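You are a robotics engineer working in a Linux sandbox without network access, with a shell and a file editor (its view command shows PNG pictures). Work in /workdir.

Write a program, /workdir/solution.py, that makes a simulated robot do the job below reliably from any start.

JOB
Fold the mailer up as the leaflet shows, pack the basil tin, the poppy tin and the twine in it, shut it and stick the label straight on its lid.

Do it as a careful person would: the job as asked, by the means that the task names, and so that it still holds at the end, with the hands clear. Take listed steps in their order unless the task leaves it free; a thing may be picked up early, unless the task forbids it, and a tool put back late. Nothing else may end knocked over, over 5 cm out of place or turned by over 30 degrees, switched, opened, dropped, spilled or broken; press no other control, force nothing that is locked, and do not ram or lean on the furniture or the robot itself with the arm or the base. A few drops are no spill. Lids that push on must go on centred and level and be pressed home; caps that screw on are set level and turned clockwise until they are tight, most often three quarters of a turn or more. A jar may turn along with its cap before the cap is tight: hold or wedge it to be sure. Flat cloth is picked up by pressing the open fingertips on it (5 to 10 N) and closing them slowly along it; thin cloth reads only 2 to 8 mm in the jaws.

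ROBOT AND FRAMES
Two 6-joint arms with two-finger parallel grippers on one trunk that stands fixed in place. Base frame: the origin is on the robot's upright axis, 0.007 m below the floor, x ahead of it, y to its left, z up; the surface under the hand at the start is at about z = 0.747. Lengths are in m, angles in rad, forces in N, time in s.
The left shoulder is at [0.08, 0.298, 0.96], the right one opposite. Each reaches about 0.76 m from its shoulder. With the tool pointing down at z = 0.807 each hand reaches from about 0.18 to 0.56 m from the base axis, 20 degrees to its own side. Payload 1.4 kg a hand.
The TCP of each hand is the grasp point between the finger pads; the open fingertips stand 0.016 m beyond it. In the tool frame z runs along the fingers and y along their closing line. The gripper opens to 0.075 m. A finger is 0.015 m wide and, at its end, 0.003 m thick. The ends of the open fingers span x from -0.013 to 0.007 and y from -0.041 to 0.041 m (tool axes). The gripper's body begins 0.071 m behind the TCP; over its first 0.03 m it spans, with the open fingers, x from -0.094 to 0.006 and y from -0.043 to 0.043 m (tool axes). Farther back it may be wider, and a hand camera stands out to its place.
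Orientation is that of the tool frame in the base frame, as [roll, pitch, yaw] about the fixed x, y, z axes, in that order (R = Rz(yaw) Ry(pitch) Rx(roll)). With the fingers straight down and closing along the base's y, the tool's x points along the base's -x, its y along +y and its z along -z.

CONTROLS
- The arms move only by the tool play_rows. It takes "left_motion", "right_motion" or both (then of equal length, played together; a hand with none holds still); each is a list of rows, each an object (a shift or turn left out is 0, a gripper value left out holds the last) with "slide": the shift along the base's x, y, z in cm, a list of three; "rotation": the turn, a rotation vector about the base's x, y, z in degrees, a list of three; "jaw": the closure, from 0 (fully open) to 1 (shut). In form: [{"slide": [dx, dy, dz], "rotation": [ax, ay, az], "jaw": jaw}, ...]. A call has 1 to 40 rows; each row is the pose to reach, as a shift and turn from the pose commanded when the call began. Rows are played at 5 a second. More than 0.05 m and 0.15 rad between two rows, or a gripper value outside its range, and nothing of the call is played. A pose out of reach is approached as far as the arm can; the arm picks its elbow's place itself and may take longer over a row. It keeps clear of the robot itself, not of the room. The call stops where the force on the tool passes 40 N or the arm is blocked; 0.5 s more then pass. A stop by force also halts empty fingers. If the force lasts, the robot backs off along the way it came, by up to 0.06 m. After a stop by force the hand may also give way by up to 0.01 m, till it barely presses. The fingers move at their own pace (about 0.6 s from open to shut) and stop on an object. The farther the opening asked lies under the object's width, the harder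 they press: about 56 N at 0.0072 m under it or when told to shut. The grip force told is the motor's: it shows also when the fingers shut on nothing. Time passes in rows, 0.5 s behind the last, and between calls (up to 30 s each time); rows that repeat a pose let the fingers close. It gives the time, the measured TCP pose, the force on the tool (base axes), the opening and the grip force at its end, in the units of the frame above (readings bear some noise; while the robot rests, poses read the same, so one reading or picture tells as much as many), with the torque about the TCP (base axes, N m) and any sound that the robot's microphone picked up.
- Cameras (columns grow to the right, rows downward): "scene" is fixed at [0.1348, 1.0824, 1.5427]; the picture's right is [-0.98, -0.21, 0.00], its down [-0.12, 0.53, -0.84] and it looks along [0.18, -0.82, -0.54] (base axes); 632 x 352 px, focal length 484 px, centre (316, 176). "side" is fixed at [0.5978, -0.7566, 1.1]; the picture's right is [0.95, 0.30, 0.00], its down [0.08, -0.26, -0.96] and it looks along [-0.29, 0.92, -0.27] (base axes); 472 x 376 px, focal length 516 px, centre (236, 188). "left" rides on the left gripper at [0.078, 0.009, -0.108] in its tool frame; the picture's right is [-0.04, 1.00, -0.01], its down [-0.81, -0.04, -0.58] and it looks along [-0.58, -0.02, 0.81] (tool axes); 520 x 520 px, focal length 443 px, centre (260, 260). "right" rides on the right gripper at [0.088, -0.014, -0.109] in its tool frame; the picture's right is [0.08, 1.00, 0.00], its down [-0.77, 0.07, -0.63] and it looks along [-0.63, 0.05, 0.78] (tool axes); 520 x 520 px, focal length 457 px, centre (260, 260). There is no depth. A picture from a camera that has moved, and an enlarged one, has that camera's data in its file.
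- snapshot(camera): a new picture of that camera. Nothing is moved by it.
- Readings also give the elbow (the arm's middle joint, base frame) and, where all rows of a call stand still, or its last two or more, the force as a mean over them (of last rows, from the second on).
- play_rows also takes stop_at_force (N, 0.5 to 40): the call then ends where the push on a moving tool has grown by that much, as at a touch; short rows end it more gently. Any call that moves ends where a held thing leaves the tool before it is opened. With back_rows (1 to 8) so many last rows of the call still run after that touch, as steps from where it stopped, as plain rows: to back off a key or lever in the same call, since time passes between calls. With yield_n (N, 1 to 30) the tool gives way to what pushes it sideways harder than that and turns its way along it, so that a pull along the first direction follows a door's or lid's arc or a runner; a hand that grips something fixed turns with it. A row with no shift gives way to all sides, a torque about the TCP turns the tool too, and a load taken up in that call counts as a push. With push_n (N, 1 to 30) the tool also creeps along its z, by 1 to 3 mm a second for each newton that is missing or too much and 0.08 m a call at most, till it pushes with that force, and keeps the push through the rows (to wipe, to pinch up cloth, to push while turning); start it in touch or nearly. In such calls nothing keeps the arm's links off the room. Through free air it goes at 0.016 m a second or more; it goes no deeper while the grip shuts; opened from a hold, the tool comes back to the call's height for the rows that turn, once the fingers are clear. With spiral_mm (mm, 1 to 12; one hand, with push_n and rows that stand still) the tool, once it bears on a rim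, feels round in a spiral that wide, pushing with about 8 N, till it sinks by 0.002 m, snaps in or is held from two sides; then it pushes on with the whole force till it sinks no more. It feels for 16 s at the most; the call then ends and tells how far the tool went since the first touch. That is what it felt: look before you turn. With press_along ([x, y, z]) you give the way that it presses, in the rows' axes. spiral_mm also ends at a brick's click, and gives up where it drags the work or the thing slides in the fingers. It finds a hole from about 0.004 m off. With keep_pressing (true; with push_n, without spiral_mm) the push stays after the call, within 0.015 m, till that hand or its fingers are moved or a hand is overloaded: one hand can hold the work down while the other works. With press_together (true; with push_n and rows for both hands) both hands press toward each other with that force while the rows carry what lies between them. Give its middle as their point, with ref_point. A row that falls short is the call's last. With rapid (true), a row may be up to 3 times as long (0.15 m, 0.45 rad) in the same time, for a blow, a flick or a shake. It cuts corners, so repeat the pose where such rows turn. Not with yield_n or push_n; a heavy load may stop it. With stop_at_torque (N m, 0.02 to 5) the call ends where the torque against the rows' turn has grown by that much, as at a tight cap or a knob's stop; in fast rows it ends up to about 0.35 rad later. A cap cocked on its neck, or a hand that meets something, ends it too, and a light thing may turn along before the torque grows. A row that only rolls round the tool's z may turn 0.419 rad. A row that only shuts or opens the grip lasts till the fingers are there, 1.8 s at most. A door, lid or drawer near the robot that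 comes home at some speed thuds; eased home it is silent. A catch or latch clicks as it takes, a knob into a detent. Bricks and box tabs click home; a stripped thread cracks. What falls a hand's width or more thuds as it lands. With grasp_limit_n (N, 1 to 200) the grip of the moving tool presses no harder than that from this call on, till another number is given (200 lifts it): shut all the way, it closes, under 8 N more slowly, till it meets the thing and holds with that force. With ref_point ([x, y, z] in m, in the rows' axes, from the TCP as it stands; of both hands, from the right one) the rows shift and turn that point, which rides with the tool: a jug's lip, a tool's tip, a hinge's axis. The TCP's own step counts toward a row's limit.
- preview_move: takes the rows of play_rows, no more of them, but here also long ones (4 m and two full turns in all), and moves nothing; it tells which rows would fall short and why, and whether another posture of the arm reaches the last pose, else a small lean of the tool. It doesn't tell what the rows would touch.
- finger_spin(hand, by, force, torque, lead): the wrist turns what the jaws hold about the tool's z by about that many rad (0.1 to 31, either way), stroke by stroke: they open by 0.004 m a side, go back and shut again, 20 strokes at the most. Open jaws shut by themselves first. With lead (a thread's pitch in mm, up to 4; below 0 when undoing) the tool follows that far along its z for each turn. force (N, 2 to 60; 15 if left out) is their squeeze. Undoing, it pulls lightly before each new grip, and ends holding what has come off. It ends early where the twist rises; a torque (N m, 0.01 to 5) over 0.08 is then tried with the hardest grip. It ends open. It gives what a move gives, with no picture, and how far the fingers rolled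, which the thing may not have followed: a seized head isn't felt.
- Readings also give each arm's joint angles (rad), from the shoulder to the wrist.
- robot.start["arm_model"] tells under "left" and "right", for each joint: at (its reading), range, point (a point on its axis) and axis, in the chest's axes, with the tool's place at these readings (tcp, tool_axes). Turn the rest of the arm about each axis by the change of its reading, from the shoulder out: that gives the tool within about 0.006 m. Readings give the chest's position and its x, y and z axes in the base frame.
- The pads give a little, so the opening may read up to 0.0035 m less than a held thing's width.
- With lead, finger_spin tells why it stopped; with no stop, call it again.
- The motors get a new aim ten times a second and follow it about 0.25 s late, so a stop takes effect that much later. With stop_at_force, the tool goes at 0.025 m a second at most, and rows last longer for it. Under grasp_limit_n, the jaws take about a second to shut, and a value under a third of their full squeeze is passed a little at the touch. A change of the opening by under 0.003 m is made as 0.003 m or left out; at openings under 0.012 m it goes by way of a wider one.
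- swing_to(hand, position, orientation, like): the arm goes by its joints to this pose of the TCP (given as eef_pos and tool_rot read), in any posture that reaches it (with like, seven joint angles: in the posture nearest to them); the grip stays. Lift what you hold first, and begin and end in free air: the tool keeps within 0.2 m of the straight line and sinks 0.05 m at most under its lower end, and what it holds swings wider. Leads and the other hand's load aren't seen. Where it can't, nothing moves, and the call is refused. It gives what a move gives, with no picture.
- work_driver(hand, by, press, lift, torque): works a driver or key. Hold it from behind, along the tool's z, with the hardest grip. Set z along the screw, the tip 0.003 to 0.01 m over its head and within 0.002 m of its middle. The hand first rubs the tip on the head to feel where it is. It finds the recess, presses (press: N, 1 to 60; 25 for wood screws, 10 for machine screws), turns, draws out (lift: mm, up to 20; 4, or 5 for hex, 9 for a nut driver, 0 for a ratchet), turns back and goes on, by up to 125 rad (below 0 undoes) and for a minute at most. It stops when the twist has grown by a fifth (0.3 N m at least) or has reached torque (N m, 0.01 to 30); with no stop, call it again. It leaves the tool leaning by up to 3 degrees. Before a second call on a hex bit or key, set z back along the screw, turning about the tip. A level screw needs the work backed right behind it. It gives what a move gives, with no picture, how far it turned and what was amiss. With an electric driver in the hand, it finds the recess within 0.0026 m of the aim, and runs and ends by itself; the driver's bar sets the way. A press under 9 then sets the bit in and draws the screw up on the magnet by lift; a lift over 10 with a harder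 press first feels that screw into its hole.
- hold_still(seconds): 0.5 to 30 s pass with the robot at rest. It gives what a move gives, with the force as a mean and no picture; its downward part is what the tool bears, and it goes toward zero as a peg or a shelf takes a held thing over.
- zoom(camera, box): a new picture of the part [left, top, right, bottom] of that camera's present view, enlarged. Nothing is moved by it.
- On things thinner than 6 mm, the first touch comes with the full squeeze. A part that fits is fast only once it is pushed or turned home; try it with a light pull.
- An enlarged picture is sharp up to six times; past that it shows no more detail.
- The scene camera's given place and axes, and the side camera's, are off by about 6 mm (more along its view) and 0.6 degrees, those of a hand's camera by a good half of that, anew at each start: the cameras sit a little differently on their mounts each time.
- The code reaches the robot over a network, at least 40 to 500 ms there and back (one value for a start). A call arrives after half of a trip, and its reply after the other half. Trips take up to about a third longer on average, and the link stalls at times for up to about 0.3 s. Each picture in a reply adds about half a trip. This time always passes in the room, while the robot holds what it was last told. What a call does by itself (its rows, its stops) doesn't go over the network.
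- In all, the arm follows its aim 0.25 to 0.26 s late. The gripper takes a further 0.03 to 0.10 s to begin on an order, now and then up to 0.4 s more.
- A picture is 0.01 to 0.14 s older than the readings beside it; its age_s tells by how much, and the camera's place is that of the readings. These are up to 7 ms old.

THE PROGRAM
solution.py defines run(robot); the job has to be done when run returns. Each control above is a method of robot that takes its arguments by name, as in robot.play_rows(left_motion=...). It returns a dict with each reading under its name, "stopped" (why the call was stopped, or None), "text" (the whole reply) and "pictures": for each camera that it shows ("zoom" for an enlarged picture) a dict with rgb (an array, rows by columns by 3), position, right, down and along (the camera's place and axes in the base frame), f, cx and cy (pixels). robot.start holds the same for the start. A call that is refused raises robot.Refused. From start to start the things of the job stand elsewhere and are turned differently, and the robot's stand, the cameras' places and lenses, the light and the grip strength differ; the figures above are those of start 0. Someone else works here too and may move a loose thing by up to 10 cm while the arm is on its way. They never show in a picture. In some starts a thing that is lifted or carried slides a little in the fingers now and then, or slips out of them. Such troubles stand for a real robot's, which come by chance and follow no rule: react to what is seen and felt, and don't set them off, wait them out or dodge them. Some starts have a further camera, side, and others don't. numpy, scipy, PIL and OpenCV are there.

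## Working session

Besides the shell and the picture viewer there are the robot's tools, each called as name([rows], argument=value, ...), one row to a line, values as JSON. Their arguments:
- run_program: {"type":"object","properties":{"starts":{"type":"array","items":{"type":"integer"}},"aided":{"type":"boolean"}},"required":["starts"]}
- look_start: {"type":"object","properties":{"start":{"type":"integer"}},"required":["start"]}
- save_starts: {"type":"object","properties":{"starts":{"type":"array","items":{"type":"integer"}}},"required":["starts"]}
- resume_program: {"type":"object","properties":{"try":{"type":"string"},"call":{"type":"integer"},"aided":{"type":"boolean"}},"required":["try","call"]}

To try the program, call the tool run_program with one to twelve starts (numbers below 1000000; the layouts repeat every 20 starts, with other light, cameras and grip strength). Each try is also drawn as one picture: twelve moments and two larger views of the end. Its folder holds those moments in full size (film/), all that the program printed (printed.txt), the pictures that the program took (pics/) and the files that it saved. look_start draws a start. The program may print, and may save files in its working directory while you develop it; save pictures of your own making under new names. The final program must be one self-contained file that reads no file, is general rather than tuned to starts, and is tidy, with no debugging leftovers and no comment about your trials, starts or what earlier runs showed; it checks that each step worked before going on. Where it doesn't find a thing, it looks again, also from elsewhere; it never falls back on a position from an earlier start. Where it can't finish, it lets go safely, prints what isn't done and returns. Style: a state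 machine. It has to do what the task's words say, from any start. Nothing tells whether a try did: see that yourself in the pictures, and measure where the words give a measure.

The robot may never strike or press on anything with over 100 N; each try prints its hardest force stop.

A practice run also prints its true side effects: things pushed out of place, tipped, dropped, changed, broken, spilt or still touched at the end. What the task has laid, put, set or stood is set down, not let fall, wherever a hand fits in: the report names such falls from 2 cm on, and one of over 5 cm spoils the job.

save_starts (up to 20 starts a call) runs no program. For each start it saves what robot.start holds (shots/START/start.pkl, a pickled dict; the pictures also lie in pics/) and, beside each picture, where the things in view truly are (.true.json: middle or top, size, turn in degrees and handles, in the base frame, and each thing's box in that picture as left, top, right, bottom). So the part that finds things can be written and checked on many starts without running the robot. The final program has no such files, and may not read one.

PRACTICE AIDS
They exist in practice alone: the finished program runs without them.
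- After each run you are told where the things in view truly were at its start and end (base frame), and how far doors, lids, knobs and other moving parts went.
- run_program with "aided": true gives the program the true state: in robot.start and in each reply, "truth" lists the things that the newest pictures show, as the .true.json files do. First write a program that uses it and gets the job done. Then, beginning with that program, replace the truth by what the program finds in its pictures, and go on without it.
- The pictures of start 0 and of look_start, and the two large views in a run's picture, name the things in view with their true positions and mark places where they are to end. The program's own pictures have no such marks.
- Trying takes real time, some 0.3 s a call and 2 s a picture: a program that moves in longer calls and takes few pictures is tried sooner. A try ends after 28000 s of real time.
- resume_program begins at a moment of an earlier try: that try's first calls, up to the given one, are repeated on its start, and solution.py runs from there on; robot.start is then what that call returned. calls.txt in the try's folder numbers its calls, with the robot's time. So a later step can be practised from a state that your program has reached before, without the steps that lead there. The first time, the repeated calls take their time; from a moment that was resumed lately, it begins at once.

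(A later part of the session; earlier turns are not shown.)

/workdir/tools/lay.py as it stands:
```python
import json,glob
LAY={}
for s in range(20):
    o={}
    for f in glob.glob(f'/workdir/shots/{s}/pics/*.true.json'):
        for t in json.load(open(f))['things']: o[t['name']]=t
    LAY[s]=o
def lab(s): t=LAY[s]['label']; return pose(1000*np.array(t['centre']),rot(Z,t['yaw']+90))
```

```bash
cd /workdir; cat src/h_pack.py src/b_model.py; cat exp/dev.py
```

```text
# ---------------------------------------------------- packing and labelling

# Where each thing goes in the mailer; how far the fingers lean there to pass between the front wall and the lid;
# and how far short of its place it is lowered, to be slid between the others.
BERTHS = {"basil tin": (vec(11, -46, 0), 43, 0), "poppy tin": (vec(11, 46, 0), 43, 0), "twine": (vec(-11, 0, 0), 31, 7)}
LABEL_PLACE = pose((0, -17, 54.8))


class Packing(Folding):
    def grip(self, foot, tilt, heading, lift=0.0):
        """Fingertip pose for a drum that stands on this point."""
        turn = rot(Z, heading)
        return pose(foot + turn @ (tilt / 7, 0, 5 + tilt / 18 + lift), turn @ pointing(*lean(tilt, 0, -X)))

    def best_grip(self, name, foot, tilts):
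        """The easiest grip of a thing at this point: its ease, tilt and heading."""
        arm, room, options = self.left, self.gauge(self.left, name), []
        for tilt, heading in product(tilts, range(-135, 136, 15)):
            waypoints = [(self.grip(foot, tilt, heading, lift), OPEN) for lift in (0, 40)]
            ease = min(15, self.ease(arm, waypoints, room))
            if ease > -20:
                points, radii = arm.balls(arm.joints_for(waypoints[0][0]), OPEN)
                ahead = (points[:, 0] + radii - 0.3 * (points[:, 2] - self.table)).max()
                ease = min(ease, max(600, foot[0] + 45) - ahead)
            options.append((ease - abs(heading) / 30, ease, tilt, heading))
        return max(options, key=lambda option: option[0])[1:]

    def foot(self, name):
        return vec(*self.goods[name].top[:2], self.table)

    def find_again(self, name):
        """Looks at a thing from near by, and further afield if it has gone."""
        for turned in 0, 45, -45:
            if name not in self.goods:
                self.find_goods([name])
            picture = self.view(self.left, self.goods[name].top, 230, turned)
            del self.goods[name]
            self.goods.update(self.goods_in(picture))
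            if name in self.goods:
                return
        raise Trouble(f"the {name} is not to be seen")

    def reach_for(self, name, tilt, heading):
        """Brings the open fingers over a thing, and gives its foot as it shows from there."""
        arm, foot = self.left, self.foot(name)
        self.travel(arm, (self.grip(foot, tilt, heading, 40), OPEN))
        seen, across = self.goods_in(self.look(arm)).get(name), rot(Z, heading) @ Y
        if seen and np.hypot(*(seen.top - foot)[:2]) < 22:
            return foot + across * (across @ (seen.top - foot))
        self.find_again(name)
        if np.linalg.norm(self.foot(name) - foot) > 10:
            raise Trouble(f"the {name} has moved")
        self.travel(arm, (self.grip(self.foot(name), tilt, heading, 40), OPEN))
        return self.foot(name)

    def pick_up(self, name, tilt, heading):
        arm, foot, radius = self.left, self.reach_for(name, tilt, heading), self.goods[name].radius
        self.move({arm: [self.grip(foot, tilt, heading, 18)]})
        self.settle(arm, tolerance=2)
        self.move({arm: [self.grip(foot, tilt, heading)]}, 40)
        if arm.short()[2] > -9:
            self.settle(arm, tolerance=2, tries=2)
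        if np.linalg.norm(arm.short()) < 8:
            self.move({arm: [0.0] * 4}, grasp_limit_n=20)
        self.trace(f'{name} tilt {tilt} heading {heading} gap {arm.gap:.1f} of {2 * radius:.1f} short {arm.short().round()}')
        self.glance('gripped')
        if not -9 < arm.gap - 2 * radius < 5:
            self.move({arm: [OPEN, OPEN, self.grip(foot, tilt, heading, 40)]})
            raise Trouble(f"the fingers missed the {name}")
        del self.goods[name]
        around = [foot + rot(Z, degrees) @ (radius - 10, 0, 10) for degrees in range(0, 360, 60)]
        arm.carrying, arm.taken_at = [(*point, 10) for point in apply(inv(arm.goal), around)], arm.goal
        self.move({arm: [self.grip(foot, tilt, heading, 35)]})

    def set_down(self, name, foot, tilt, heading, height, short=0):
        arm, entry = self.left, foot - short * rot(Z, heading) @ X
        self.travel(arm, (self.grip(entry, tilt, heading, height), 0.0), 120)
        self.settle(arm, tolerance=2)
        width, arm.carrying = arm.gap, []
        if width < 25:
            raise Trouble(f"the {name} slipped out of the fingers")
        self.move({arm: [self.grip(entry, tilt, heading, 8)]}, 50)
        self.settle(arm, tolerance=2, tries=1)
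        self.move({arm: [self.grip(foot, tilt, heading, 5), self.grip(foot, tilt, heading), -1.5 * Z]}, 30)
        self.trace(f'{name} down, short {arm.short().round()}')
        self.glance('down')
        self.goods[name] = Good(foot + 20 * Z, width / 2 + 1)
        self.move({arm: [0 * Z] + [width + 7] * 3}, grasp_limit_n=200)
        self.move({arm: [self.grip(foot, tilt, heading, height)]})

    def park(self, name, zones):
        """Moves a thing to a free place outside the zones, where it is easy to take again."""
        self.find_again(name)
        ease, tilt, heading = self.best_grip(name, self.foot(name), (20, 35, 45, 5, -18))
        if ease <= 0:
            return self.fetch(name)
        others = [good for other, good in self.goods.items() if other != name]
        places = [vec(x, y, self.table) for x, y in product(range(350, 561, 35), range(250, 581, 30))]
        places.sort(key=lambda place: place[1] + 0.3 * abs(place[0] - 470))
        for spare, place in product((35, 25), places):
            if zone_distance(zones, place) < spare or any(good.distance(place[None]) < 1.8 * spare for good in others):
                continue
            there, later = (self.best_grip(name, place, [t]) for t in (tilt, BERTHS[name][1]))
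            if min(there[0], later[0]) > 0:
                self.pick_up(name, tilt, heading)
                return self.set_down(name, place, *there[1:], 35)
        raise Trouble(f"the {name} can't be moved aside")

    def packed(self, name, in_berth=False):
        """Whether a thing lies in the mailer, or even in its berth, where it leaves room for the flap and the rest."""
        if name not in self.goods:
            return False
        x, y, _ = apply(inv(self.mailer), self.goods[name].top)
        return abs(x) < 45 and abs(y) < 88 and not (in_berth and (x < -23 or abs(y - BERTHS[name][0][1]) > 15))

    def shove(self, name, goal, turn):
        """Slides a thing with the fingertips on its top; `turn` gives the hand's orientation over each point."""
        arm, start = self.left, self.goods[name].top
        pull = 2.5 * unit(goal - start)

        def over(top, height):
            return pose(top + height * Z, turn(top)), 0.0

        self.travel(arm, over(start, 55))
        self.move({arm: [over(start, 12)]})
        self.settle(arm, tolerance=2)
        self.move({arm: [over(start, 0), -5 * Z]}, 30)
        self.trace('on top %s %s' % (arm.short().round(), arm.force))
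        self.move({arm: [pull - 5 * Z, over(goal, 0)]}, 30)
        self.trace('slid %s %s' % (arm.short().round(), arm.force))
        self.move({arm: [0 * Z, over(goal, 55)]})
        self.goods[name].top = goal

    def shove_to_berth(self, name):
        def turn(top):
            ahead = np.interp(apply(inv(self.mailer), top)[0], (-30, -11, 11, 30), (16, 30, 42, 52))
            return self.mailer[:3, :3] @ pointing(*lean(ahead, 0, -X))

        self.shove(name, apply(self.mailer, BERTHS[name][0] + 19 * Z), turn)

    def fetch(self, name):
        """Slides a thing that can't be gripped where it stands toward the middle of the left hand's reach."""
        arm, top, room = self.left, self.goods[name].top, self.gauge(self.left, name)
        others = [good for other, good in self.goods.items() if other != name]

        def crowding(goal):
            return -min([35] + [good.distance(np.linspace(top, goal, 5)[1:]).min() for good in others])

        def ease(R):
            waypoints = [(pose(point + height * Z, R), 0) for point in (top, goal) for height in (4, 55)]
            return min(12, self.ease(arm, waypoints, room)) - R[2, 2]

        goal = min((top + rot(Z, aside) @ unit(vec(450, 330, top[2]) - top) * 70 for aside in (0, 35, -35, 70, -70)),
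                   key=crowding)
        best = max((rot(Z, heading) @ pointing(*lean(tilt, 0, camera)) for tilt, heading, camera
                    in product((10, 30, 48, 58, 66), range(-180, 180, 20), (Y, -Y, -X))), key=ease)
        self.trace(f'fetch {name} ease {ease(best):.0f} way {best[:, 2]}')
        self.shove(name, goal, lambda _: best)

    def pack(self, name):
        (berth, tilt, short), yaw = BERTHS[name], yaw_of(self.mailer)
        self.travel(self.right, self.rest(self.right))
        self.find_again(name)
        if not self.packed(name):
            ease, _, heading = self.best_grip(name, self.foot(name), [tilt])
            if ease < 2:
                return self.park(name, [apply(self.mailer, LEFT_ROOM)])
            self.pick_up(name, tilt, heading)
            beside, *across = (self.grip(apply(self.mailer, (berth[0] - 18, y, 0)), tilt, yaw, lift)
                               for y, lift in ((190, 42), (165, 74), (berth[1], 74)))
            self.travel(self.left, (beside, 0.0), 120)
            self.move({self.left: across}, 100)
            self.set_down(name, apply(self.mailer, berth + CARD / 2 * Z), tilt, yaw, 70, short)
        elif not self.packed(name, in_berth=True):
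            self.shove_to_berth(name)
        self.goods.update(self.goods_in(self.view(self.left, self.goods[name].top, 230)))

    def take_label(self):
        """Peels the label off the feeder by its near end. Gives the fingertips' pose in the label's frame."""
        arm, target = self.right, self.mailer @ LABEL_PLACE
        self.travel(self.left, self.site(self.left)((10, 190, 150), lean(0, 30, Y), OPEN))
        self.find_feeder()
        room, label, options = self.gauge(arm, "feeder", "arm"), self.feeder, []
        places = [(label, -70, 30), (label, -31, 1), (label, -15, 70),
                  (target, -15, 75), (target, -60, 25), (target, -27, 22)]
        for camera, swivel in product((-Y, Y), range(-30, 36, 5)):
            R = rot(Y, 32) @ rot(Z, swivel) @ pointing(X, camera)
            ease = self.ease(arm, [(frame @ pose((x, 0, z), R), 24) for frame, x, z in places], room)
            options.append((min(12, ease) - abs(swivel) / 10, R, swivel, camera))
        _, R, swivel, camera = max(options, key=lambda option: option[0])

        def at(x, z):
            return self.feeder @ pose((x, 0, z), R)

        self.travel(arm, (at(-70, 40), OPEN))
        nearer = self.label_in(self.look(arm), label)
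        if nearer is None:
            self.find_feeder()
            self.travel(arm, (at(-70, 40), OPEN))
        else:
            self.feeder = nearer
        self.move({arm: [(at(-70, 15), 40.0), (at(-52, 1), 24.0)]})
        self.settle(arm)
        self.move({arm: [at(-31, 1)]}, 40)
        self.settle(arm)
        self.move({arm: [12.0, (at(-31, 3), 6.0), (at(-31, 5), 0.0), 0.0, 0.0]}, grasp_limit_n=40)
        self.trace(f'label swivel {swivel} {camera[1]} gap {arm.gap:.1f}')
        self.move({arm: [at(x, z) for x, z in ((-30, 8), (-27, 20), (-20, 35), (-15, 55), (-15, 80))]}, 20)
        hanging = inv(pose(R=R)) @ pose(R=rot(Y, 38)) @ pose(31 * X)
        arm.carrying = [(*apply(hanging, (x, y, 0)), 12) for x, y in product((-11, 31), (-18, 18))]
        arm.taken_at = at(-31, 8)
        return pose(R=R), hanging

    def label_near(self, picture, expected):
        fits = (fit_label(picture, self.arms, expected @ hinge(-31 * X, Z, askew), vec(8, 10, 3, 0.04, 0.08, 0.2))
                for askew in (0, 15, -15))
        label = next((fit for fit in fits if fit is not None), None)
        self.held(picture, label, expected=expected)
        return label

    def held_label(self, hanging):
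        """The label as it hangs from the fingers, seen from above together with the lid; or None."""
        for turned in 0, 45, -45:
            expected = self.right.tip @ hanging
            picture = self.view(self.left, apply(expected, 20 * X), 240, turned)
            label = self.label_near(picture, expected)
            if label is not None:
                self.measure([picture])
                return label

    def stick_label(self, attempt):
        arm, helper = self.right, self.left
        (grip, hanging), aim = self.take_label(), self.mailer @ LABEL_PLACE

        def at(x, z):
            return aim @ pose((x, 0, z)) @ grip

        self.travel(arm, (at(-15, 75), 0.0), 120)
        for _ in range(3):
            self.settle(arm)
            label = self.held_label(hanging)
            if label is None:
                raise Trouble("the label is not in the fingers")
            edge = pose(apply(label, 42.5 * X), rot(Z, np.degrees(np.arctan2(-label[0, 1], label[1, 1]))))
            wanted = self.mailer @ LABEL_PLACE @ pose(42.5 * X)
            edge[2, 3] = wanted[2, 3]
            aim = wanted @ inv(edge) @ pose(-arm.short() * (1, 1, 0)) @ aim
            self.trace('label off %s %.1f' % ((inv(wanted) @ edge)[:2, 3], yaw_of(inv(wanted) @ edge)))
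            self.move({arm: [at(-15, 72)]})
            if np.all(apart(edge, wanted) < vec(6, 0.05)):
                break
        site = Site(self.mailer @ LABEL_PLACE, helper)
        self.travel(helper, site((15, 110, 90), SIDEWAYS, 30))
        for x, z in (-18, 55), (-19, 41), (-26, 26), (-31, 10):
            self.move({arm: [at(x, z)]}, 25)
            self.settle(arm, tries=2)
        arm.carrying = []
        self.move({helper: [site((18, 70, 60), SIDEWAYS, 30), site((20, 0, 15), SIDEWAYS, 30)]}, 150)
        self.move({helper: [site((20, 0, 3), SIDEWAYS, 30), -10 * Z]}, 30)
        self.move({arm: [8.0, 8.0]})
        self.move({arm: [at(-38, 10), at(-47, 12), at(-64, 25)]}, 20)
        self.release(helper)
        self.labelled = True

    def rub_label(self, attempt):
        """Presses the label down all over, where it is seen to lie."""
        arm, upright, wanted = self.left, lean(0, 12, Y), self.mailer @ LABEL_PLACE
        self.travel(self.right, self.rest(self.right))
        label = self.label_near(self.view(arm, wanted[:3, 3], 240, 45 * attempt), wanted)
        if label is None:
            raise Trouble("the label is not on the lid")
        site = Site(pose((*label[:2, 3], wanted[2, 3]), rot(Z, yaw_of(label))), arm)
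        self.travel(arm, site((0, -16, 20), upright))
        for x, y in product((0, -30, 30), (-16, 16)):
            above, on = (site((x, y, z), upright) for z in (12, 3))
            self.move({arm: [above, on, -10 * Z, 0 * Z, above]}, 80)
        self.rubbed = True
        distance, angle = apart(site.frame, wanted)
        print(f"The label lies {distance:.0f} mm and {np.degrees(angle):.0f} degrees from its place.")


# ------------------------------------------------------- the mailer's shape
# Mailer frame: origin in the middle of the floor panel, x toward the lid, y to the left; mm.

CARD = 3.0


def mirrored(half):
    return half + [(x, -y) for x, y in half[::-1] if y]


def mailer_panels():
    """Each panel's parent, a point and the axis of its crease, and its outline in the flat blank."""
    panels = {
        "floor": (None, 54 * X, Y, mirrored([(-54, 103.3), (54, 103.3)])),
        "front": ("floor", -54 * X, Y, mirrored([(-97.7, 0), (-99.2, 5.5), (-103.2, 9.5), (-108.7, 11),
                                                  (-108.7, 101.6), (-54, 101.6)])),
        "back": ("floor", 54 * X, -Y, mirrored([(54, 101.6), (109.5, 101.6)])),
        "lid": ("back", 108.8 * X, -Y, mirrored([(109.5, 93.6), (214.5, 93.6)])),
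        "flap": ("lid", 213 * X, -Y, mirrored([(214.5, 88.4), (241.5, 88.4), (249.9, 86.7), (257.1, 82),
                                               (261.8, 74.8), (263.5, 66.4)])),
    }
    ear = [(57.3, 101.6), (57.3, 146.3), (62.3, 151.3), (90.8, 151.3), (105.2, 126.5), (106.8, 101.6)]
    wing = [(111.8, 93.6), (113.2, 100), (117.5, 108.5), (124, 116.5), (133, 124), (144, 131.8), (156.3, 139.3),
            (191.7, 139.3), (207.8, 93.6)]
    for side, s in (("left", 1), ("right", -1)):
        for name, parent, crease, outline in (
                ("front ear", "front", 100, [(-x, y) for x, y in ear]),
                ("back ear", "back", 100, ear),
                ("outer", "floor", 103.3, [(-55.5, 103.3), (-55.5, 159.8), (55.5, 159.8), (55.5, 103.3)]),
                ("top", side + " outer", 158.3, [(-51.5, 159.8), (-51.5, 165.1), (51.5, 165.1), (51.5, 159.8)]),
                ("inner", side + " top", 165.1, [(-51.5, 165.1), (-48.8, 219.3), (48.8, 219.3), (51.5, 165.1)]),
                ("wing", "lid", 92.3, wing)):
            panels[f"{side} {name}"] = (parent, s * crease * Y, s * X, [(x, s * y) for x, y in outline])
    return panels


PANELS = mailer_panels()


def panel_poses(folds):
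    """Pose of each panel in the mailer frame, from the fold angles in degrees; the floor's is its tipping back."""
    poses = {}
    for name, (parent, point, axis, _) in PANELS.items():
        poses[name] = poses.get(parent, np.eye(4)) @ hinge(point, axis, folds.get(name, 0))
    return poses


def within(outline, points):
    """Which of the points lie inside the polygon."""
    x, y = points[..., 0], points[..., 1]
    inside = np.zeros(x.shape, bool)
    for (x0, y0), (x1, y1) in zip(outline, np.roll(outline, -1, 0)):
        if y0 != y1:
            inside ^= ((y0 > y) != (y1 > y)) & (x < x0 + (y - y0) * (x1 - x0) / (y1 - y0))
    return inside


def on_blank(points):
    return np.any([within(panel[3], points) for panel in PANELS.values()], axis=0)


def rim(outline, step):
    """Points along a polygon, with their outward normals."""
    points, normals = [], []
    corners = np.c_[np.array(outline, float), np.zeros(len(outline))]
    for a, b in zip(corners, np.roll(corners, -1, 0)):
        count = max(1, round(np.linalg.norm(b - a) / step))
        normal = unit(np.cross(b - a, Z))
        if within(outline, (a + b) / 2 + 0.1 * normal):
            normal = -normal
        points += [a + (b - a) * (k + 0.5) / count for k in range(count)]
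        normals += [normal] * count
    return np.array(points), np.array(normals)


def panel_rims(step):
    """Points along the panels' rims, their outward normals, their panels' numbers and where the card is cut."""
    parts = []
    for number, panel in enumerate(PANELS.values()):
        points, normals = rim(panel[3], step)
        joined = on_blank(points + 0.5 * normals) | on_blank(points + 3 * normals)
        parts.append((points, normals, np.full(len(points), number), ~joined))
    return [np.concatenate(column) for column in zip(*parts)]


def surface(outline, step):
    """Points that cover a polygon."""
    low, high = np.min(outline, 0), np.max(outline, 0)
    grid = np.array([(x, y, 0) for x, y in product(*map(np.arange, low + step / 2, high, (step, step)))])
    return np.vstack([grid[within(outline, grid)], rim(outline, step)[0]])


SURFACES = {name: surface(panel[3], 6) for name, panel in PANELS.items()}


def card_points(mailer, folds):
    return np.vstack([apply(mailer @ T, SURFACES[name]) for name, T in panel_poses(folds).items()])



import pickle, os, time, sys, zlib, copy, traceback
np.set_printoptions(precision=1,suppress=True,linewidth=200)
FINE=1.5; STATE=None; GLANCE='^$'; VIEW=['scene',(0,0,70),400]; STOP=None; AID=('measure','spot_goods','spot_label','check_label'); LOG=[]; steps=None; DRY=False
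def say(*a):
    with open('trace.txt','a') as f: print(*a,file=f)
class Spy:
    """development wrapper: counts calls, keeps truth"""
    def __init__(s,robot): s.r=robot; s.start=robot.start; s.Refused=robot.Refused; s.n=0; s.seen={}; s.t=0
    @property
    def truth(s): return list(s.seen.values())
    def __getattr__(s,name):
        def f(**k):
            r=getattr(s.r,name)(**k); s.n+=1; s.t=r.get('time',s.t)
            if s.n>2200: say('TOO MANY CALLS'); raise Halt
            if name in('zoom','snapshot'):
                s.seen.update({t['name']:t for t in r.get('truth') or []})
                if 'heard' in r['text']: say('  [%d]'%s.n,r['text'])
            else:
                s.seen={}; s.grip={h:r.get(h+'_grip_force',0) for h in('left','right')}
                extra=[l for l in r['text'].split('\n') if not l.startswith(('time','stops so','left_','right_','chest','left joints','right joints'))]
                big=[(h[0],np.round(r[h+'_ft_force'])) for h in('left','right') if np.linalg.norm(r.get(h+'_ft_force',0))>33]
                if big: say('  [%d] force'%s.n,*big[0])
                extra=[l.replace('; the commanded pose is now the measured one','').replace('out of reach, approached as far as the arm can: ','') for l in extra]
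                if extra: say('  [%d]'%s.n,extra)
            return r
        return f
def save(job,tag):
    r=job.robot
    pickle.dump(({k:v for k,v in job.__dict__.items() if k not in('robot','mishaps','attempts')},r.n),open(f'state_{r.n}_{tag}.pkl','wb'))
def restore(robot,path):
    d,n=pickle.load(open(path,'rb')); job=Job.__new__(Job); job.__dict__.update(d); job.robot=robot; job.mishaps=Trouble,robot.Refused; robot.n=n; job.attempts=Counter(); return job
for _c in (Arm,Chain,Picture,Good):
    _c.__module__='__main__'; setattr(sys.modules['__main__'],_c.__name__,_c)
def peek(job,cam,P,w):
    if cam not in job.robot.start['pictures'] and not STATE: cam='scene'
    if not hasattr(job,'_pk'): job._pk={}
    if cam in('left','right'):
        a=getattr(job,cam); p=job._pk[cam]=job._pk.get(cam) or job.look(a); p.pose=a.tip@a.mount@nudge(a.errors[a.MOUNT])
    if cam not in job._pk: job._pk[cam]=Picture(job.robot.snapshot(camera=cam)['pictures'][cam])
    p=job._pk[cam]; P=apply(job.mailer,P); u=p.project(P); h=w*p.f/np.linalg.norm(P-p.pose[:3,3])/2
    job.robot.zoom(camera=cam,box=[int(v) for v in (*np.clip(u-h,0,p.size-10),*np.clip(u+h,10,p.size))])
TN={'front wall':'front','back wall':'back','lid':'lid','tuck flap':'flap'}
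for _s in('left','right'): TN.update({_s+' front ear':_s+' front ear',_s+' back ear':_s+' back ear',_s+' outer wall':_s+' outer',_s+' wall top':_s+' top',_s+' inner wall':_s+' inner',_s+' lid wing':_s+' wing'})
CEN={'floor':(0,0,0),'front':(-81.3,0,0),'back':(81.7,0,0),'lid':(161.5,0,0)}
for _n,_s in(('left',1),('right',-1)):
    for _k,_v in{'front ear':(-80.2,123.5),'back ear':(80.1,123.5),'inner':(0,192.2),'outer':(0,131),'top':(0,161.9),'wing':(162.2,112.1)}.items(): CEN[f'{_n} {_k}']=(_v[0],_s*_v[1],0)
def true_state(T):
    folds={TN[t['name'][7:]]:t['now'] for t in T if t['name'][7:] in TN}; C={TN[t['name'][7:]]:t['centre'] for t in T if t['name'][7:] in TN}
    m=[t for t in T if t['name']=='mailer']
    for t in T if m else []:
        n=TN.get(t['name'][7:],''); wall=n.split()[1] if n.endswith('ear') else None
        if wall and wall not in folds and not m[0]['tilt']:
            a=rot(Z,-m[0]['yaw']-90)@t['axis']*(1 if n[0]=='l' else -1); folds[wall]=np.degrees(np.arctan2(a[2]*(1 if wall=='back' else -1),a[0]))
    if not m: return None,folds
    C['floor']=m[0]['centre']; P=panel_poses(folds)
    def known(n): return n=='floor' or (n in folds and known(PANELS[n][0]))
    N=[n for n in C if known(n) and n in CEN]
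    A=np.array([apply(P[n],CEN[n]) for n in N]); B=1000*np.array([C[n] for n in N]); yaw=np.radians(m[0]['yaw']+90)
    if len(N)>2:
        a=(A-A.mean(0))[:,:2]@[1,1j]; b=(B-B.mean(0))[:,:2]@[1,1j]; yaw=np.clip(np.angle((b*a.conj()).sum()),yaw-.009,yaw+.009)
    R=rotvec(yaw*Z); return pose(B.mean(0)-R@A.mean(0),R),folds

def abbr(k): return ''.join(w[0] for w in k.split()).upper()+('l' if k=='flap' else 'loor' if k=='floor' else '')
def log(job,kind,pictures,**k):
    def light(p): p=copy.copy(p); p.rgb=cv2.imencode('.png',p.rgb)[1]; return p
    def arm(a): a=copy.copy(a); a.sights=a.fingers=[]; return a
    with open('log.pkl','ab') as f: pickle.dump(dict(kind=kind,n=job.robot.n,step=job.step_name,pictures=[light(p) for p in pictures],arms=[arm(a) for a in job.arms],mailer=job.mailer,folds=dict(job.folds),goods=dict(job.goods),feeder=job.feeder,tie=getattr(job,'tie',None),truth=job.robot.truth,**k),f)
def tell(job,tag):
    M,f=true_state(job.robot.truth)
    d=np.eye(4) if M is None else inv(job.mailer)@job.tie@M; shown=job.__dict__.setdefault('shown',{}); ch={k:v for k,v in f.items() if abs(v-shown.get(k,0))>FINE}; shown.update(ch)
    tilt=[t['tilt'] for t in job.robot.truth if t['name']=='mailer']
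    say(' ',tag,'[%d]'%job.robot.n,'d',d[:3,3].round().astype(int),'%.1f'%yaw_of(d),'tilt%s'%tilt if tilt!=[0] else '',' '.join(abbr(k)+('=%.0f' if FINE>1 else '=%.1f')%v for k,v in ch.items()))
    return M,f
def trace(job,tag,cond=True):
    if cond: say('   ',tag)
def glance(job,tag):
    if re.search(GLANCE,job.step_name+' '+tag): peek(job,*VIEW); tell(job,tag)
class Halt(BaseException): pass
def checkpoint(job,step,attempt):
    job.step_name=step.name; save(job,step.name); say(f'{step.name} #{attempt} call {job.robot.n} t {job.robot.t:.0f}'); SEQ.append(step.name)
    if step.name==STOP or attempt>=TRIES.get(step.name,9): raise Halt
SEQ=[]; TRIES={}
DBG=[]
def fitted(job,pictures,m,ff,share,loose):
    log(job,'measure',pictures,measured=dict(job.measured),fixed=set(job.fixed),loose=loose,fit=(m,ff,share)); M,f=true_state(job.robot.truth)
    d=inv(job.mailer)@m; ch=' '.join(abbr(k)+'=%.0f'%v for k,v in ff.items() if abs(v-job.measured[k])>6)
    s='  fit [%d] %.2f moved %.0f %.0f %.1f %s'%(job.robot.n,share,*d[:2,3],yaw_of(d),ch)
    if M is not None:
        d=inv(job.tie@M)@m; s+=' | err %.1f %.1f %.1f '%(*d[:2,3],yaw_of(d))+' '.join(f'{abbr(k)}={ff[k]:.0f}/{v:.0f}' for k,v in f.items() if abs(ff[k]-v)>(3 if k in('front','back') else 6))
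    say(s)
_gi,_li=Job.goods_in,Job.label_in
def goods_in(job,p):
    log(job,'goods',[p]); F=_gi(job,p)
    T={t['name']:apply(job.tie,1000*vec(*t['centre'])) for t in job.robot.truth if t['name'] in GOODS}
    say('  goods [%d]'%job.robot.n,*[n[0]+str(g.top[:2].astype(int))+('err'+str((g.top-T[n])[:2].round().astype(int)) if n in T else '') for n,g in F.items()]); return F
def true_label(job):
    return next((job.tie@pose(1000*np.array(t['centre']),rot(Z,t['yaw']+90)) for t in job.robot.truth if t['name']=='label'),None)
def held(job,p,L,kind='held',**k):
    log(job,kind,[p],**k); T=true_label(job)
    say(' ',kind,'[%d]'%job.robot.n,None if L is None else '%s %.1f'%(L[:3,3].round(),yaw_of(L))+('' if T is None else ' err %s %.1f'%((L-T)[:3,3],yaw_of(L)-yaw_of(T))),'%.2f'%DBG[-1][1])
def label_in(job,p,guess=None):
    L=_li(job,p,guess); held(job,p,L,'label',guess=guess); return L
Job.fitted,Job.goods_in,Job.label_in,Job.held=fitted,goods_in,label_in,held
_print=print
def print(*a,**k):
    _print(*a,**k)
    if not k and a and str(a[0]).startswith(('Trouble','Not done','The ')): say('!!',*a)
def finale(job):
    job.clear_view(); peek(job,'scene',(0,0,40),320); M,f=tell(job,'end'); L=true_label(job)
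    if M is not None and L is not None: L=inv(job.tie@M)@L; print('label at',L[:3,3],'%.1f'%yaw_of(L))
_find=Job.find_mailer
def find_mailer(job):
    _find(job); job.z0=job.mailer[2,3]
    if job.robot.truth: job.tie=job.mailer@inv(true_state(job.robot.truth)[0])
Job.find_mailer,Job.trace,Job.glance,Job.checkpoint=find_mailer,trace,glance,checkpoint
_settle=Job.settle
def settle(job,*arms,**k):
    a=arms[0]; s0=a.short(); _settle(job,*arms,**k)
    if np.linalg.norm(a.short())>4.5: say('    unsettled [%d]'%job.robot.n,s0.round(),a.short().round(),'q',a.q,'lag',(1000*a.lag).round(),'F',a.force.round())
Job.settle=settle
def run(robot):
    global STATE
    if robot.start.get('time',9)<1: STATE=None
    if isinstance(STATE,dict): STATE=STATE[min(STATE,key=lambda t:abs(t-robot.start['time']))]
    job=restore(Spy(robot),STATE) if STATE else Job(Spy(robot))
    try: steps(job) if steps else job.run(Step[job.step_name] if STATE else Step.FIND) or finale(job)
    except Halt: pass
    except Exception: print(traceback.format_exc()[-600:]); say(traceback.format_exc())
    print(' '.join(f'{k}{v if v>1 else ""}' for k,v in Counter(SEQ).items()))
```

```bash
cd /workdir; sed -n 258,272p src/g_fold.py; ./show 098_start214 LEFT_SIDE RIGHT_SIDE 200 | head -90
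```

```text
                self.work(arm, [site((np.sign(point[0]) * 20, 170, 60), attitude(80)) + (0 * Z,)], 120)
        self.release(holder)

    def lid_grip(self, arm, degrees, lift=0, following=1.0):
        turn = rot(Y, following * (90 - degrees))
        return self.site(arm)(swung("back", degrees, (203 + lift, 48, 0)), [turn @ way for way in lean(0, 32, Y)])

    def take_lid(self, arm):
        """Takes the lid by its top and stands it upright, so as to hold the mailer by it."""
        rest = self.folds["back"] + 0.6 * self.folds["lid"]
        self.travel(arm, (self.lid_grip(arm, rest, 80, 0)[0], 64))
        self.move({arm: [self.lid_grip(arm, rest, 0, 0.4)[0]]}, 100)
        self.settle(arm, tolerance=2.5, tries=1)
        self.move({arm: [24.0, self.lid_grip(arm, rest / 2 + 45, 0, 0.6), 0.0, 0.0, self.lid_grip(arm, 90), -4 * Z]},
                  grasp_limit_n=40)
LEFT_SIDE #0 call 398 t 834
 unsettled [401] [3. 2. 5.] [ -9. -7. -19.]
 fit [408] 0.49 moved -44 4 -1.7 L=6 | Fl=1/19
 fit [413] 0.91 moved 4 2 1.5 Fl=8 RBE=89 | Fl=8/19
 fit [419] 0.79 moved -37 3 0.3 B=59 | Fl=10/26 RBE=90/84 B=59/63
 fit [423] 0.79 moved 0 -1 -0.1 | Fl=10/26 RBE=91/84 B=58/63
 fit [429] 0.65 moved 11 -4 -1.3 F=80 | Fl=8/29 B=60/63
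 set down [-19. 10. 10.]
 left outer 40:1.2/-3 65:0.7/-1 92:0.5/0
 left top 60:2.6/2
 left top 90:2.5/-3
 left inner 35:2.9/3 70:3.2/5
 drawn 9.2 3 [4. 2. 2.]
 fit [449] 0.41 moved -91 -1 2.8 LO=51 | Fl=10/32 L=5/21 B=55/44
 fit [454] 0.65 moved -4 -3 -2.8 B=43 L=19 LT=-2 LI=44 RBE=78 | Fl=14/32 RBE=78/84 LT=-2/45 LW=9/16
 fit [460] 0.87 moved -72 1 0.3 F=79 |
 fit [465] 0.93 moved 1 1 0.4 | LT=-0/45
LEFT_SIDE #1 call 465 t 991
 fit [470] 0.94 moved -0 -1 -0.2 |
 fit [480] 0.83 moved -68 6 -0.7 | B=51/55 LT=-1/45
 fit [484] 0.83 moved 1 -0 0.3 | LT=-1/45
 fit [490] 0.60 moved 5 -1 -0.3 | LT=-2/45
 left outer 80:1.5/-7 92:1.2/-2
 left inner 35:2.9/-5 70:2.1/2
 drawn 8.8 4 [4. 1. 2.]
 fit [506] 0.73 moved -83 0 -1.1 B=43 L=19 |
 fit [510] 0.81 moved -1 -1 -0.0 LT=-4 | LT=-4/50
 fit [516] 0.92 moved -61 4 -0.4 B=48 | LT=-2/50
 fit [521] 0.93 moved 1 1 0.2 | LT=-3/50
LEFT_SIDE #2 call 521 t 1112
 fit [526] 0.93 moved -1 -0 -0.1 | LT=-2/50 LFE=72/79
 fit [536] 0.33 moved -78 13 3.1 | Fl=20/33 L=12/21 LT=-3/49 LFE=71/86 LO=55/47 B=54/58
 fit [539] 0.36 moved -77 12 3.0 LFE=64 LO=58 LI=47 RFE=16 RBE=94 | Fl=22/33 L=14/21 LT=-8/49 LFE=64/86 RBE=94/84 LO=58/47 B=52/58
 fit [542] 0.36 moved -77 12 3.0 LO=58 LI=47 RFE=12 RBE=94 RT=8 | Fl=23/33 L=14/21 LT=-7/49 LFE=72/86 RBE=94/84 LO=58/47 B=53/58
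 fit [545] 0.37 moved -77 13 2.9 LO=58 RFE=12 RBE=93 | Fl=24/33 L=14/21 LT=-8/49 LFE=71/86 RBE=93/84 LO=58/47 B=53/58
!! Trouble in closing the left side: the mailer can't be made out
 fit [555] 0.84 moved -110 11 -0.9 F=90 | LT=-2/49 LFE=71/86
 fit [560] 0.89 moved 2 1 -0.0 | LT=-3/49 LFE=71/86 LBE=75/83
LEFT_SIDE #3 call 560 t 1217
 fit [565] 0.89 moved 0 0 -0.1 | LT=-4/49 LFE=77/86 LBE=72/83
 fit [575] 0.80 moved -20 0 -0.5 B=71 | Fl=19/3 LT=-3/49 LFE=76/86
 fit [581] 0.83 moved -2 -2 0.2 | Fl=18/3 LT=-3/49 LFE=75/86
 left outer 80:1.8/0 92:2.5/13
 left inner 35:2.9/-5 70:2.1/1
 again 52.7
 drawn 52.7 52 [8. 2. 5.]
 fit [597] 0.45 moved -43 6 -3.2 B=62 LT=-12 LI=42 | Fl=19/4 LT=-12/20 LFE=75/85
 fit [602] 0.46 moved 6 3 -1.4 Fl=2 LT=-2 LW=10 RBE=104 RW=5 | LT=-2/20 RBE=104/84 B=66/59 LFE=76/85
 fit [608] 0.70 moved -7 20 -0.9 Fl=10 | LT=-0/20 LFE=76/85 LBE=69/83
LEFT_SIDE #4 call 608 t 1333
 fit [613] 0.86 moved -0 -0 -0.0 LBE=80 LT=24 LI=47 | LFE=73/85 RBE=96/84
 fit [623] 0.91 moved -25 -0 -0.4 Fl=4 | RBE=94/84 LFE=73/85
 fit [629] 0.91 moved -3 -0 -0.3 | RBE=92/84 LFE=73/85
 left outer 80:2.1/1 92:2.8/11
 left inner 35:2.9/9 70:4.1/20
 again 50.7
 drawn 50.7 52 [5. 2. 4.]
 fit [645] 0.15 moved -49 30 -3.6 LO=74 LT=-4 LI=8 | LT=-4/6 LFE=73/82 LO=74/45 RBE=92/84
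 fit [648] 0.18 moved -39 26 -8.5 F=71 LBE=72 LO=67 LT=4 LI=0 LW=28 RO=-12 RW=-6 | RW=-6/0 LFE=76/82 LO=67/45 LBE=72/81 LW=28/16 RBE=95/84
 fit [651] 0.26 moved -44 25 -3.6 F=83 L=32 LFE=83 LBE=64 LO=72 LT=-5 LI=2 LW=7 RFE=79 RO=-16 RW=-8 | LT=-5/6 L=32/22 RW=-8/0 LO=72/45 LBE=64/81 LW=7/16 RBE=96/84
 fit [654] 0.28 moved -44 26 -3.4 F=82 L=31 LFE=80 LBE=64 LO=73 LT=-2 LI=-2 LW=7 RFE=81 RO=-16 RW=-6 | LI=-2/68 LT=-2/6 L=31/22 RW=-6/0 LO=73/45 LBE=64/81 LW=7/16 RBE=95/84
!! Trouble in closing the left side: the mailer can't be made out
 fit [663] 0.89 moved -33 60 -7.7 B=57 RO=7 | LFE=72/82
 fit [668] 0.91 moved 0 -0 -0.0 | LFE=71/82
LEFT_SIDE #5 call 668 t 1496
 fit [673] 0.93 moved 0 0 -0.0 LFE=80 |
 fit [683] 0.87 moved -39 19 -0.4 L=23 |
 fit [687] 0.87 moved -0 -1 -0.1 |
 fit [693] 0.82 moved -6 -2 -0.1 |
 left outer 80:2.4/8 92:4.1/11
 left inner 35:2.9/-6 70:1.9/2
 again 26.5
 drawn 26.2 48 [5. 2. 2.]
 fit [712] 0.90 moved -24 5 -1.1 LO=48 LI=56 |
 fit [718] 0.94 moved -8 5 -1.8 RBE=82 |
LEFT_SIDE #6 call 718 t 1607
 fit [723] 0.95 moved 1 1 -0.1 | LFE=75/82
 unsettled [726] [-1. 2. 5.] [ 1. -2. 7.]
 fit [733] 0.95 moved -26 -0 -0.5 | LFE=75/82
 fit [737] 0.90 moved 1 -0 0.1 | LFE=75/82
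 fit [743] 0.89 moved -1 2 0.2 | LFE=75/82
 left outer 80:1.8/-4 92:1.7/3
 left inner 35:2.9/-2 70:2.5/8
 again 26.2
 drawn 24.1 43 [5. 1. 4.]
 fit [759] 0.90 moved -17 -1 -0.5 |
 fit [765] 0.95 moved -11 -3 -0.5 |
LEFT_SIDE #7 call 765 t 1710
 fit [770] 0.92 moved 1 -1 0.2 | LFE=71/81
 fit [780] 0.84 moved -33 -1 -0.4 L=26 | LFE=71/81
```

```bash
cd /workdir; ./show 098_start232 LEFT_SIDE BASIL 200 | head -80; cat tools/logs.py; cat tools/dry.py
```

```text
LEFT_SIDE #0 call 356 t 724
 unsettled [359] [ 1. -6. 3.] [4. 2. 8.]
 fit [366] 0.96 moved -8 1 -0.5 B=85 | 
 set down [-3. 9. 11.]
 left outer 40:1.2/-3 65:0.7/-1 92:0.5/0
 left top 60:2.6/-0
 left top 90:2.5/-2
 left inner 35:2.9/-2 70:2.4/1
 drawn 8.6 51 [ 2. -1. 1.]
 fit [389] 0.84 moved -3 -2 -0.9 LO=90 LT=86 LI=102 |
 [395] ['heard: click, click']
 fit [403] 0.96 moved 7 -0 -0.9 | 
RIGHT_SIDE #0 call 403 t 824
 fit [413] 0.78 moved 8 -8 8.6 | B=86/89
 fit [419] 0.87 moved -8 12 -5.4 | 
 fit [425] 0.80 moved 8 3 -0.7 | 
 set down [-3. 4. -3.]
 right outer 40:1.2/-3 65:0.7/0 92:0.7/28
 right top 60:2.6/11
 right top 90:2.5/7
 right inner 35:2.9/15 70:4.8/12
 [438] force r [-13. 1. 31.]
 drawn 7.9 0 [ 1. -0. -5.]
 fit [445] 0.88 moved 34 27 -0.1 RO=57 RI=77 | 
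 fit [449] 0.75 moved -4 -0 1.3 | B=86/90
 fit [455] 0.82 moved 26 1 7.8 LW=19 | RFE=75/83
 fit [460] 0.78 moved 1 -0 -0.4 | RFE=75/83
RIGHT_SIDE #1 call 460 t 948
 fit [465] 0.93 moved 0 -0 0.0 RT=-1 RI=67 | RT=-1/58 RFE=76/83
 fit [475] 0.56 moved 14 7 8.0 | 
 fit [481] 0.68 moved -12 -1 -6.2 |
 fit [487] 0.63 moved -5 -1 1.4 | B=87/90
 right outer 80:2.3/16 92:4.6/17
 right inner 35:2.9/-2 70:2.5/6
 again 37.3
 drawn 36.6 52 [2. 2. 1.]
 fit [512] 0.49 moved -11 -15 13.8 RO=58 RI=50 | B=82/89
 fit [517] 0.41 moved 1 -3 4.7 LW=0 RO=67 RI=34 RW=9 | LW=0/18 B=82/89
 fit [523] 0.78 moved 4 -6 1.3 RW=1 | LW=1/18 RO=69/50
RIGHT_SIDE #2 call 523 t 1078
 fit [528] 0.89 moved -0 -1 0.0 RO=52 RI=59 | LW=2/18 RT=-4/48
 fit [538] 0.93 moved 14 -11 9.6 | LW=2/18
 fit [544] 0.96 moved -8 17 -7.4 | LW=-1/18
 fit [550] 0.95 moved 2 6 -0.7 | LW=-1/18
 right outer 80:1.5/12 92:3.9/15
 right inner 35:2.9/-15 70:1.8/-8
 again 54.8
 drawn 54.8 59 [3. 7. 5.]
 fit [569] 0.14 moved -49 -26 20.6 RO=72 RT=20 RI=74 | L=-1/13 LW=-1/18 RO=72/50
 fit [572] 0.08 moved -47 -27 21.2 LO=52 LT=30 LI=74 LW=12 RFE=88 RBE=88 RO=90 RT=80 RI=99 | L=-5/13 RO=90/50
 fit [575] 0.16 moved -51 -0 11.3 B=84 RFE=88 RBE=88 RO=64 RT=64 RI=-0 | RI=-0/50 L=3/14 LW=-1/18 RO=64/50
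 fit [578] 0.08 moved -46 -28 21.3 Fl=-3 LO=52 LT=30 LI=74 LW=20 RFE=88 RBE=88 RO=88 RT=80 RI=99 RW=6 | Fl=-3/4 L=-2/14 RO=88/50 RW=6/-2
!! Trouble in closing the right side: the mailer can't be made out
 fit [588] 0.88 moved 2 -35 9.8 RO=45 RT=25 RI=39 | LW=3/18
 fit [593] 0.91 moved 2 -1 -0.5 RT=0 RI=63 | LW=5/18
RIGHT_SIDE #3 call 593 t 1245
 fit [598] 0.90 moved -1 -0 -0.0 | LW=10/18 RFE=76/84
 unsettled [601] [-4. 0. -4.] [-2. 0. 6.]
 fit [608] 0.83 moved 8 -12 9.8 |
 fit [614] 0.85 moved -7 9 -6.2 |
 fit [620] 0.90 moved 6 2 -1.3 |
 right outer 80:1.7/12 92:4.1/14
 right inner 35:2.9/-13 70:1.8/-4
 again 55.4
 drawn 55.4 58 [3. 5. 4.]
 fit [636] 0.11 moved -43 -43 21.8 RO=88 RT=80 RI=99 | RFE=77/84 RO=88/50 L=-0/14
 fit [639] 0.07 moved -39 -46 25.4 L=-10 Fl=-5 LO=52 LT=30 LI=74 RFE=88 RBE=88 RO=89 RT=80 RI=99 RW=14 | Fl=-5/2 RO=89/50 L=-10/14 LW=10/18 RW=14/-1
 fit [642] 0.08 moved -39 -45 23.7 Fl=-3 LO=52 LT=30 LI=74 LW=22 RFE=88 RBE=88 RO=88 RT=80 RI=100 RW=17 | RO=88/50 L=-6/14 RW=17/-1
 fit [645] 0.08 moved -40 -43 21.5 LW=26 RFE=88 RBE=88 RO=90 RT=80 RI=99 | RO=90/50 L=-2/14 LW=26/18
!! Trouble in closing the right side: the mailer can't be made out
 fit [655] 0.96 moved 19 -42 8.8 | RFE=78/84
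 fit [660] 0.96 moved 0 -0 -0.5 | RFE=77/84
RIGHT_SIDE #4 call 660 t 1414
 fit [665] 0.95 moved -0 0 -0.0 | RFE=75/84
 fit [674] 0.64 moved 16 -1 9.1 B=93 L=-4 | B=93/89
 fit [680] 0.86 moved -13 3 -6.4 | B=93/90
 fit [686] 0.82 moved -2 1 -1.5 | 
 right outer 80:1.8/6 92:3.4/14
 right inner 35:2.9/2 70:3.1/11
 again 51.5
exec(open('/workdir/tools/load.py').read()); exec(open('/workdir/exp/dev.py').read())
def logs(r,kind=None):
    f=open(f'/workdir/runs/{r}/log.pkl','rb')
    while 1:
        try: e=pickle.load(f)
        except EOFError: return
        if kind in(None,e['kind']):
            for p in e['pictures']: p.rgb=cv2.imdecode(p.rgb,1)
            e['run']=r; yield e
def sheet(images,cols,w,path='/workdir/v/a.png',tags=None):
    ims=[cv2.resize(i,(w,int(i.shape[0]*w/i.shape[1])),interpolation=cv2.INTER_AREA) for i in images]; h=max(i.shape[0] for i in ims)
    out=np.zeros((-(-len(ims)//cols)*h,cols*w,3),np.uint8)
    for k,i in enumerate(ims):
        i=np.ascontiguousarray(i if i.ndim==3 else np.dstack([i]*3))
        if tags: cv2.putText(i,str(tags[k]),(2,12),0,.4,(255,255,0))
        out[k//cols*h:k//cols*h+i.shape[0],k%cols*w:k%cols*w+w]=i
    cv2.imwrite(path,out[...,::-1])
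class R: Refused=KeyError
# kinematic rehearsal of the whole job on saved layouts
import glob,sys,os
os.chdir('/tmp')
for f in sorted(glob.glob('/workdir/src/*.py'))+['/workdir/exp/dev.py','/workdir/tools/lay.py']: exec(compile(open(f).read(),f,'exec'))
VERB=os.environ.get('V'); FOOT={'left':[],'right':[]}
say=lambda *a: print(*a) if VERB else None
class Fake:
    class Refused(Exception): pass
    grip={"left":0,"right":0}
    def __init__(s,k): s.start=pickle.load(open(f'/workdir/shots/{k}/start.pkl','rb')); s.n=s.t=0; s.k=k
    def snapshot(s,camera): return s.start
def card_green_at(*a): return .3
finger_edges=sight_blank=lambda *a:None
lim=lambda n: -11 if 'hands' in n or 'tin' in n else 0
_jn=Arm.joints_near; DEV={}
def jn(a,T):
    q=_jn(a,T); k=SEQ[-1]+a.side[0]; DEV[k]=max(DEV.get(k,0),np.degrees(apart(a.tip_at(q,0,a.errors),T)[1])); return q
Arm.joints_near=jn
class DryJob(Job):
    def find_mailer(s):
        s.clear_view(); s.mailer=true_state(list(LAY[s.robot.k].values()))[0]
    def measure(s,p,d=0): return 1
    def held_label(s,h): s.view(s.left,apply(s.right.tip@h,20*X),240); return s.right.tip@h
    def label_near(s,p,e): return e
    def reach_for(s,n,t,h): s.travel(s.left,(s.grip(s.foot(n),t,h,40),OPEN)); return s.foot(n)
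    def glance(s,t): pass
    def take_lid(s,a): w=s.width; s.width=2.5; Job.take_lid(s,a); s.width=w
    def drag(s,g):
        m=s.mailer; Job.drag(s,g); v=min(box_distance(apply(inv(s.feeder),card_points(blend(m,g,t),s.folds)),(-20,-61,-99),(101,61,2)).min() for t in np.linspace(.2,1,6))
        if v<15: s.bad.setdefault(s.step_name+'/drag',[]).append({'card':v})
    def hold(s,arm,gap,press,*o):
        v=max(s.ease(arm,[s.site(arm)(*x,gap)],s.gauge(arm,'card')) for x in o); Job.hold(s,arm,gap,press,*o)
        if v<8: s.bad.setdefault(s.step_name+'/hold',[]).append({'ease':v})
    def settle(s,*a,**k): pass
    def fold_wing(s,a): s.width=5; Job.fold_wing(s,a); s.width=0
    def look(s,a): a.mount=np.eye(4); return s.scene_view
    def label_in(s,p,g=0): return lab(s.robot.k)
    def find_again(s,n): s.view(s.left,s.goods[n].top,230)
    def goods_in(s,p): return {n:Good(1000*vec(*t['centre'][:2],t['foot_top_z'][1]),500*t['size'][0]) for n in GOODS for t in [LAY[s.robot.k][n]] if s.step_name=='FIND'}
    def pick_up(s,n,*a): s.width=2*s.goods[n].radius; s.target=n; Job.pick_up(s,n,*a)
    def set_down(s,n,f,*a): Job.set_down(s,n,f,*a); s.width=0; s.target=None; s.notes.append(f'{n[0]}{f[:2].round().astype(int)}') if s.step_name=='CLEAR' or a[-1]<50 else 0
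    def checkpoint(s,step,k): s.step_name=step.name; say(step.name); SEQ.append(step.name)
    def play(s,aims,**k):
        s.robot.n+=1; s.heard+='click'*any(a.push[2]<-19 or a.gap_aim==40 for a in aims); s.robot.t+=.7; worst={}
        for step in zip(*aims.values()):
            s.robot.t+=.2
            for arm,(q,gap) in zip(aims,step): arm.q=q; arm.gap_aim=gap; arm.gap=max(gap,s.width); arm.slack=0*q
            if s.mailer is None: continue
            for arm in aims:
                p,r=arm.balls(arm.q,arm.gap); o=s.other(arm); b,rb=o.balls(o.q,o.gap)
                d=dict(joint=arm.chain.margin(arm.q+arm.bend(arm.q)@arm.push)*100,hands=(cdist(p,b)-r[:,None]-rb).min()-15,stand=(box_distance(p,(-200,-440,0),(174,440,853))-r).min(),table=(p[:,2]-r)[r>10].min()-s.table)
                if s.feeder is not None and s.step_name!='LABEL': d['feeder']=(feeder_distance(s.feeder,p)-r).min()
                d.update({n:(g.distance(p)-r).min() for n,g in s.goods.items() if n!=s.target})
                for n,v in d.items(): worst[arm.side[0]+':'+n]=min(v,worst.get(arm.side[0]+':'+n,99))
                fr=[f.name for f in traceback.extract_stack()]
                if 'travel' not in fr and 'drag' not in fr and s.step_name in('FRONT','LIFT','BACK','LEFT_EARS','RIGHT_EARS','LEFT_SIDE','RIGHT_SIDE','WING','SHUT'):
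                    m=apply(inv(s.mailer),p); FOOT[arm.side].append((s.step_name,m,r))
        w=' '.join(f'{n}={v:.0f}' for n,v in worst.items() if v<lim(n))
        if w: s.bad.setdefault(s.step_name+'/'+[f for f in fr if f not in('move','play','work')][-1],[]).append({n:v for n,v in worst.items() if v<lim(n)})
Arm.lead=lambda a,q,w,p:q; Arm.short=lambda a:0*Z
def dry(k):
    job=DryJob(Fake(k)); job.width=0; job.target=None; job.notes=[]; job.bad={}; SEQ.clear(); DEV.clear()
    job.run()
    print(k,*['%d,%d,%d'%(*T[:2,3],round(yaw_of(T))) for T in job.stations.values()],*job.notes,*['%s~%d'%kv for kv in DEV.items() if kv[1]>3],' '.join(f'{k}{v}' for k,v in Counter(SEQ).items() if v>1))
    if job.bad: print('    ',' | '.join(n+' '+' '.join(f'{k}={min(d.get(k,99) for d in L):.0f}' for k in {k for d in L for k in d}) for n,L in job.bad.items()))
    return job
if __name__=='__main__':
    for k in map(int,sys.argv[1:]): dry(k)
    pickle.dump(FOOT,open('/tmp/foot.pkl','wb'))
```

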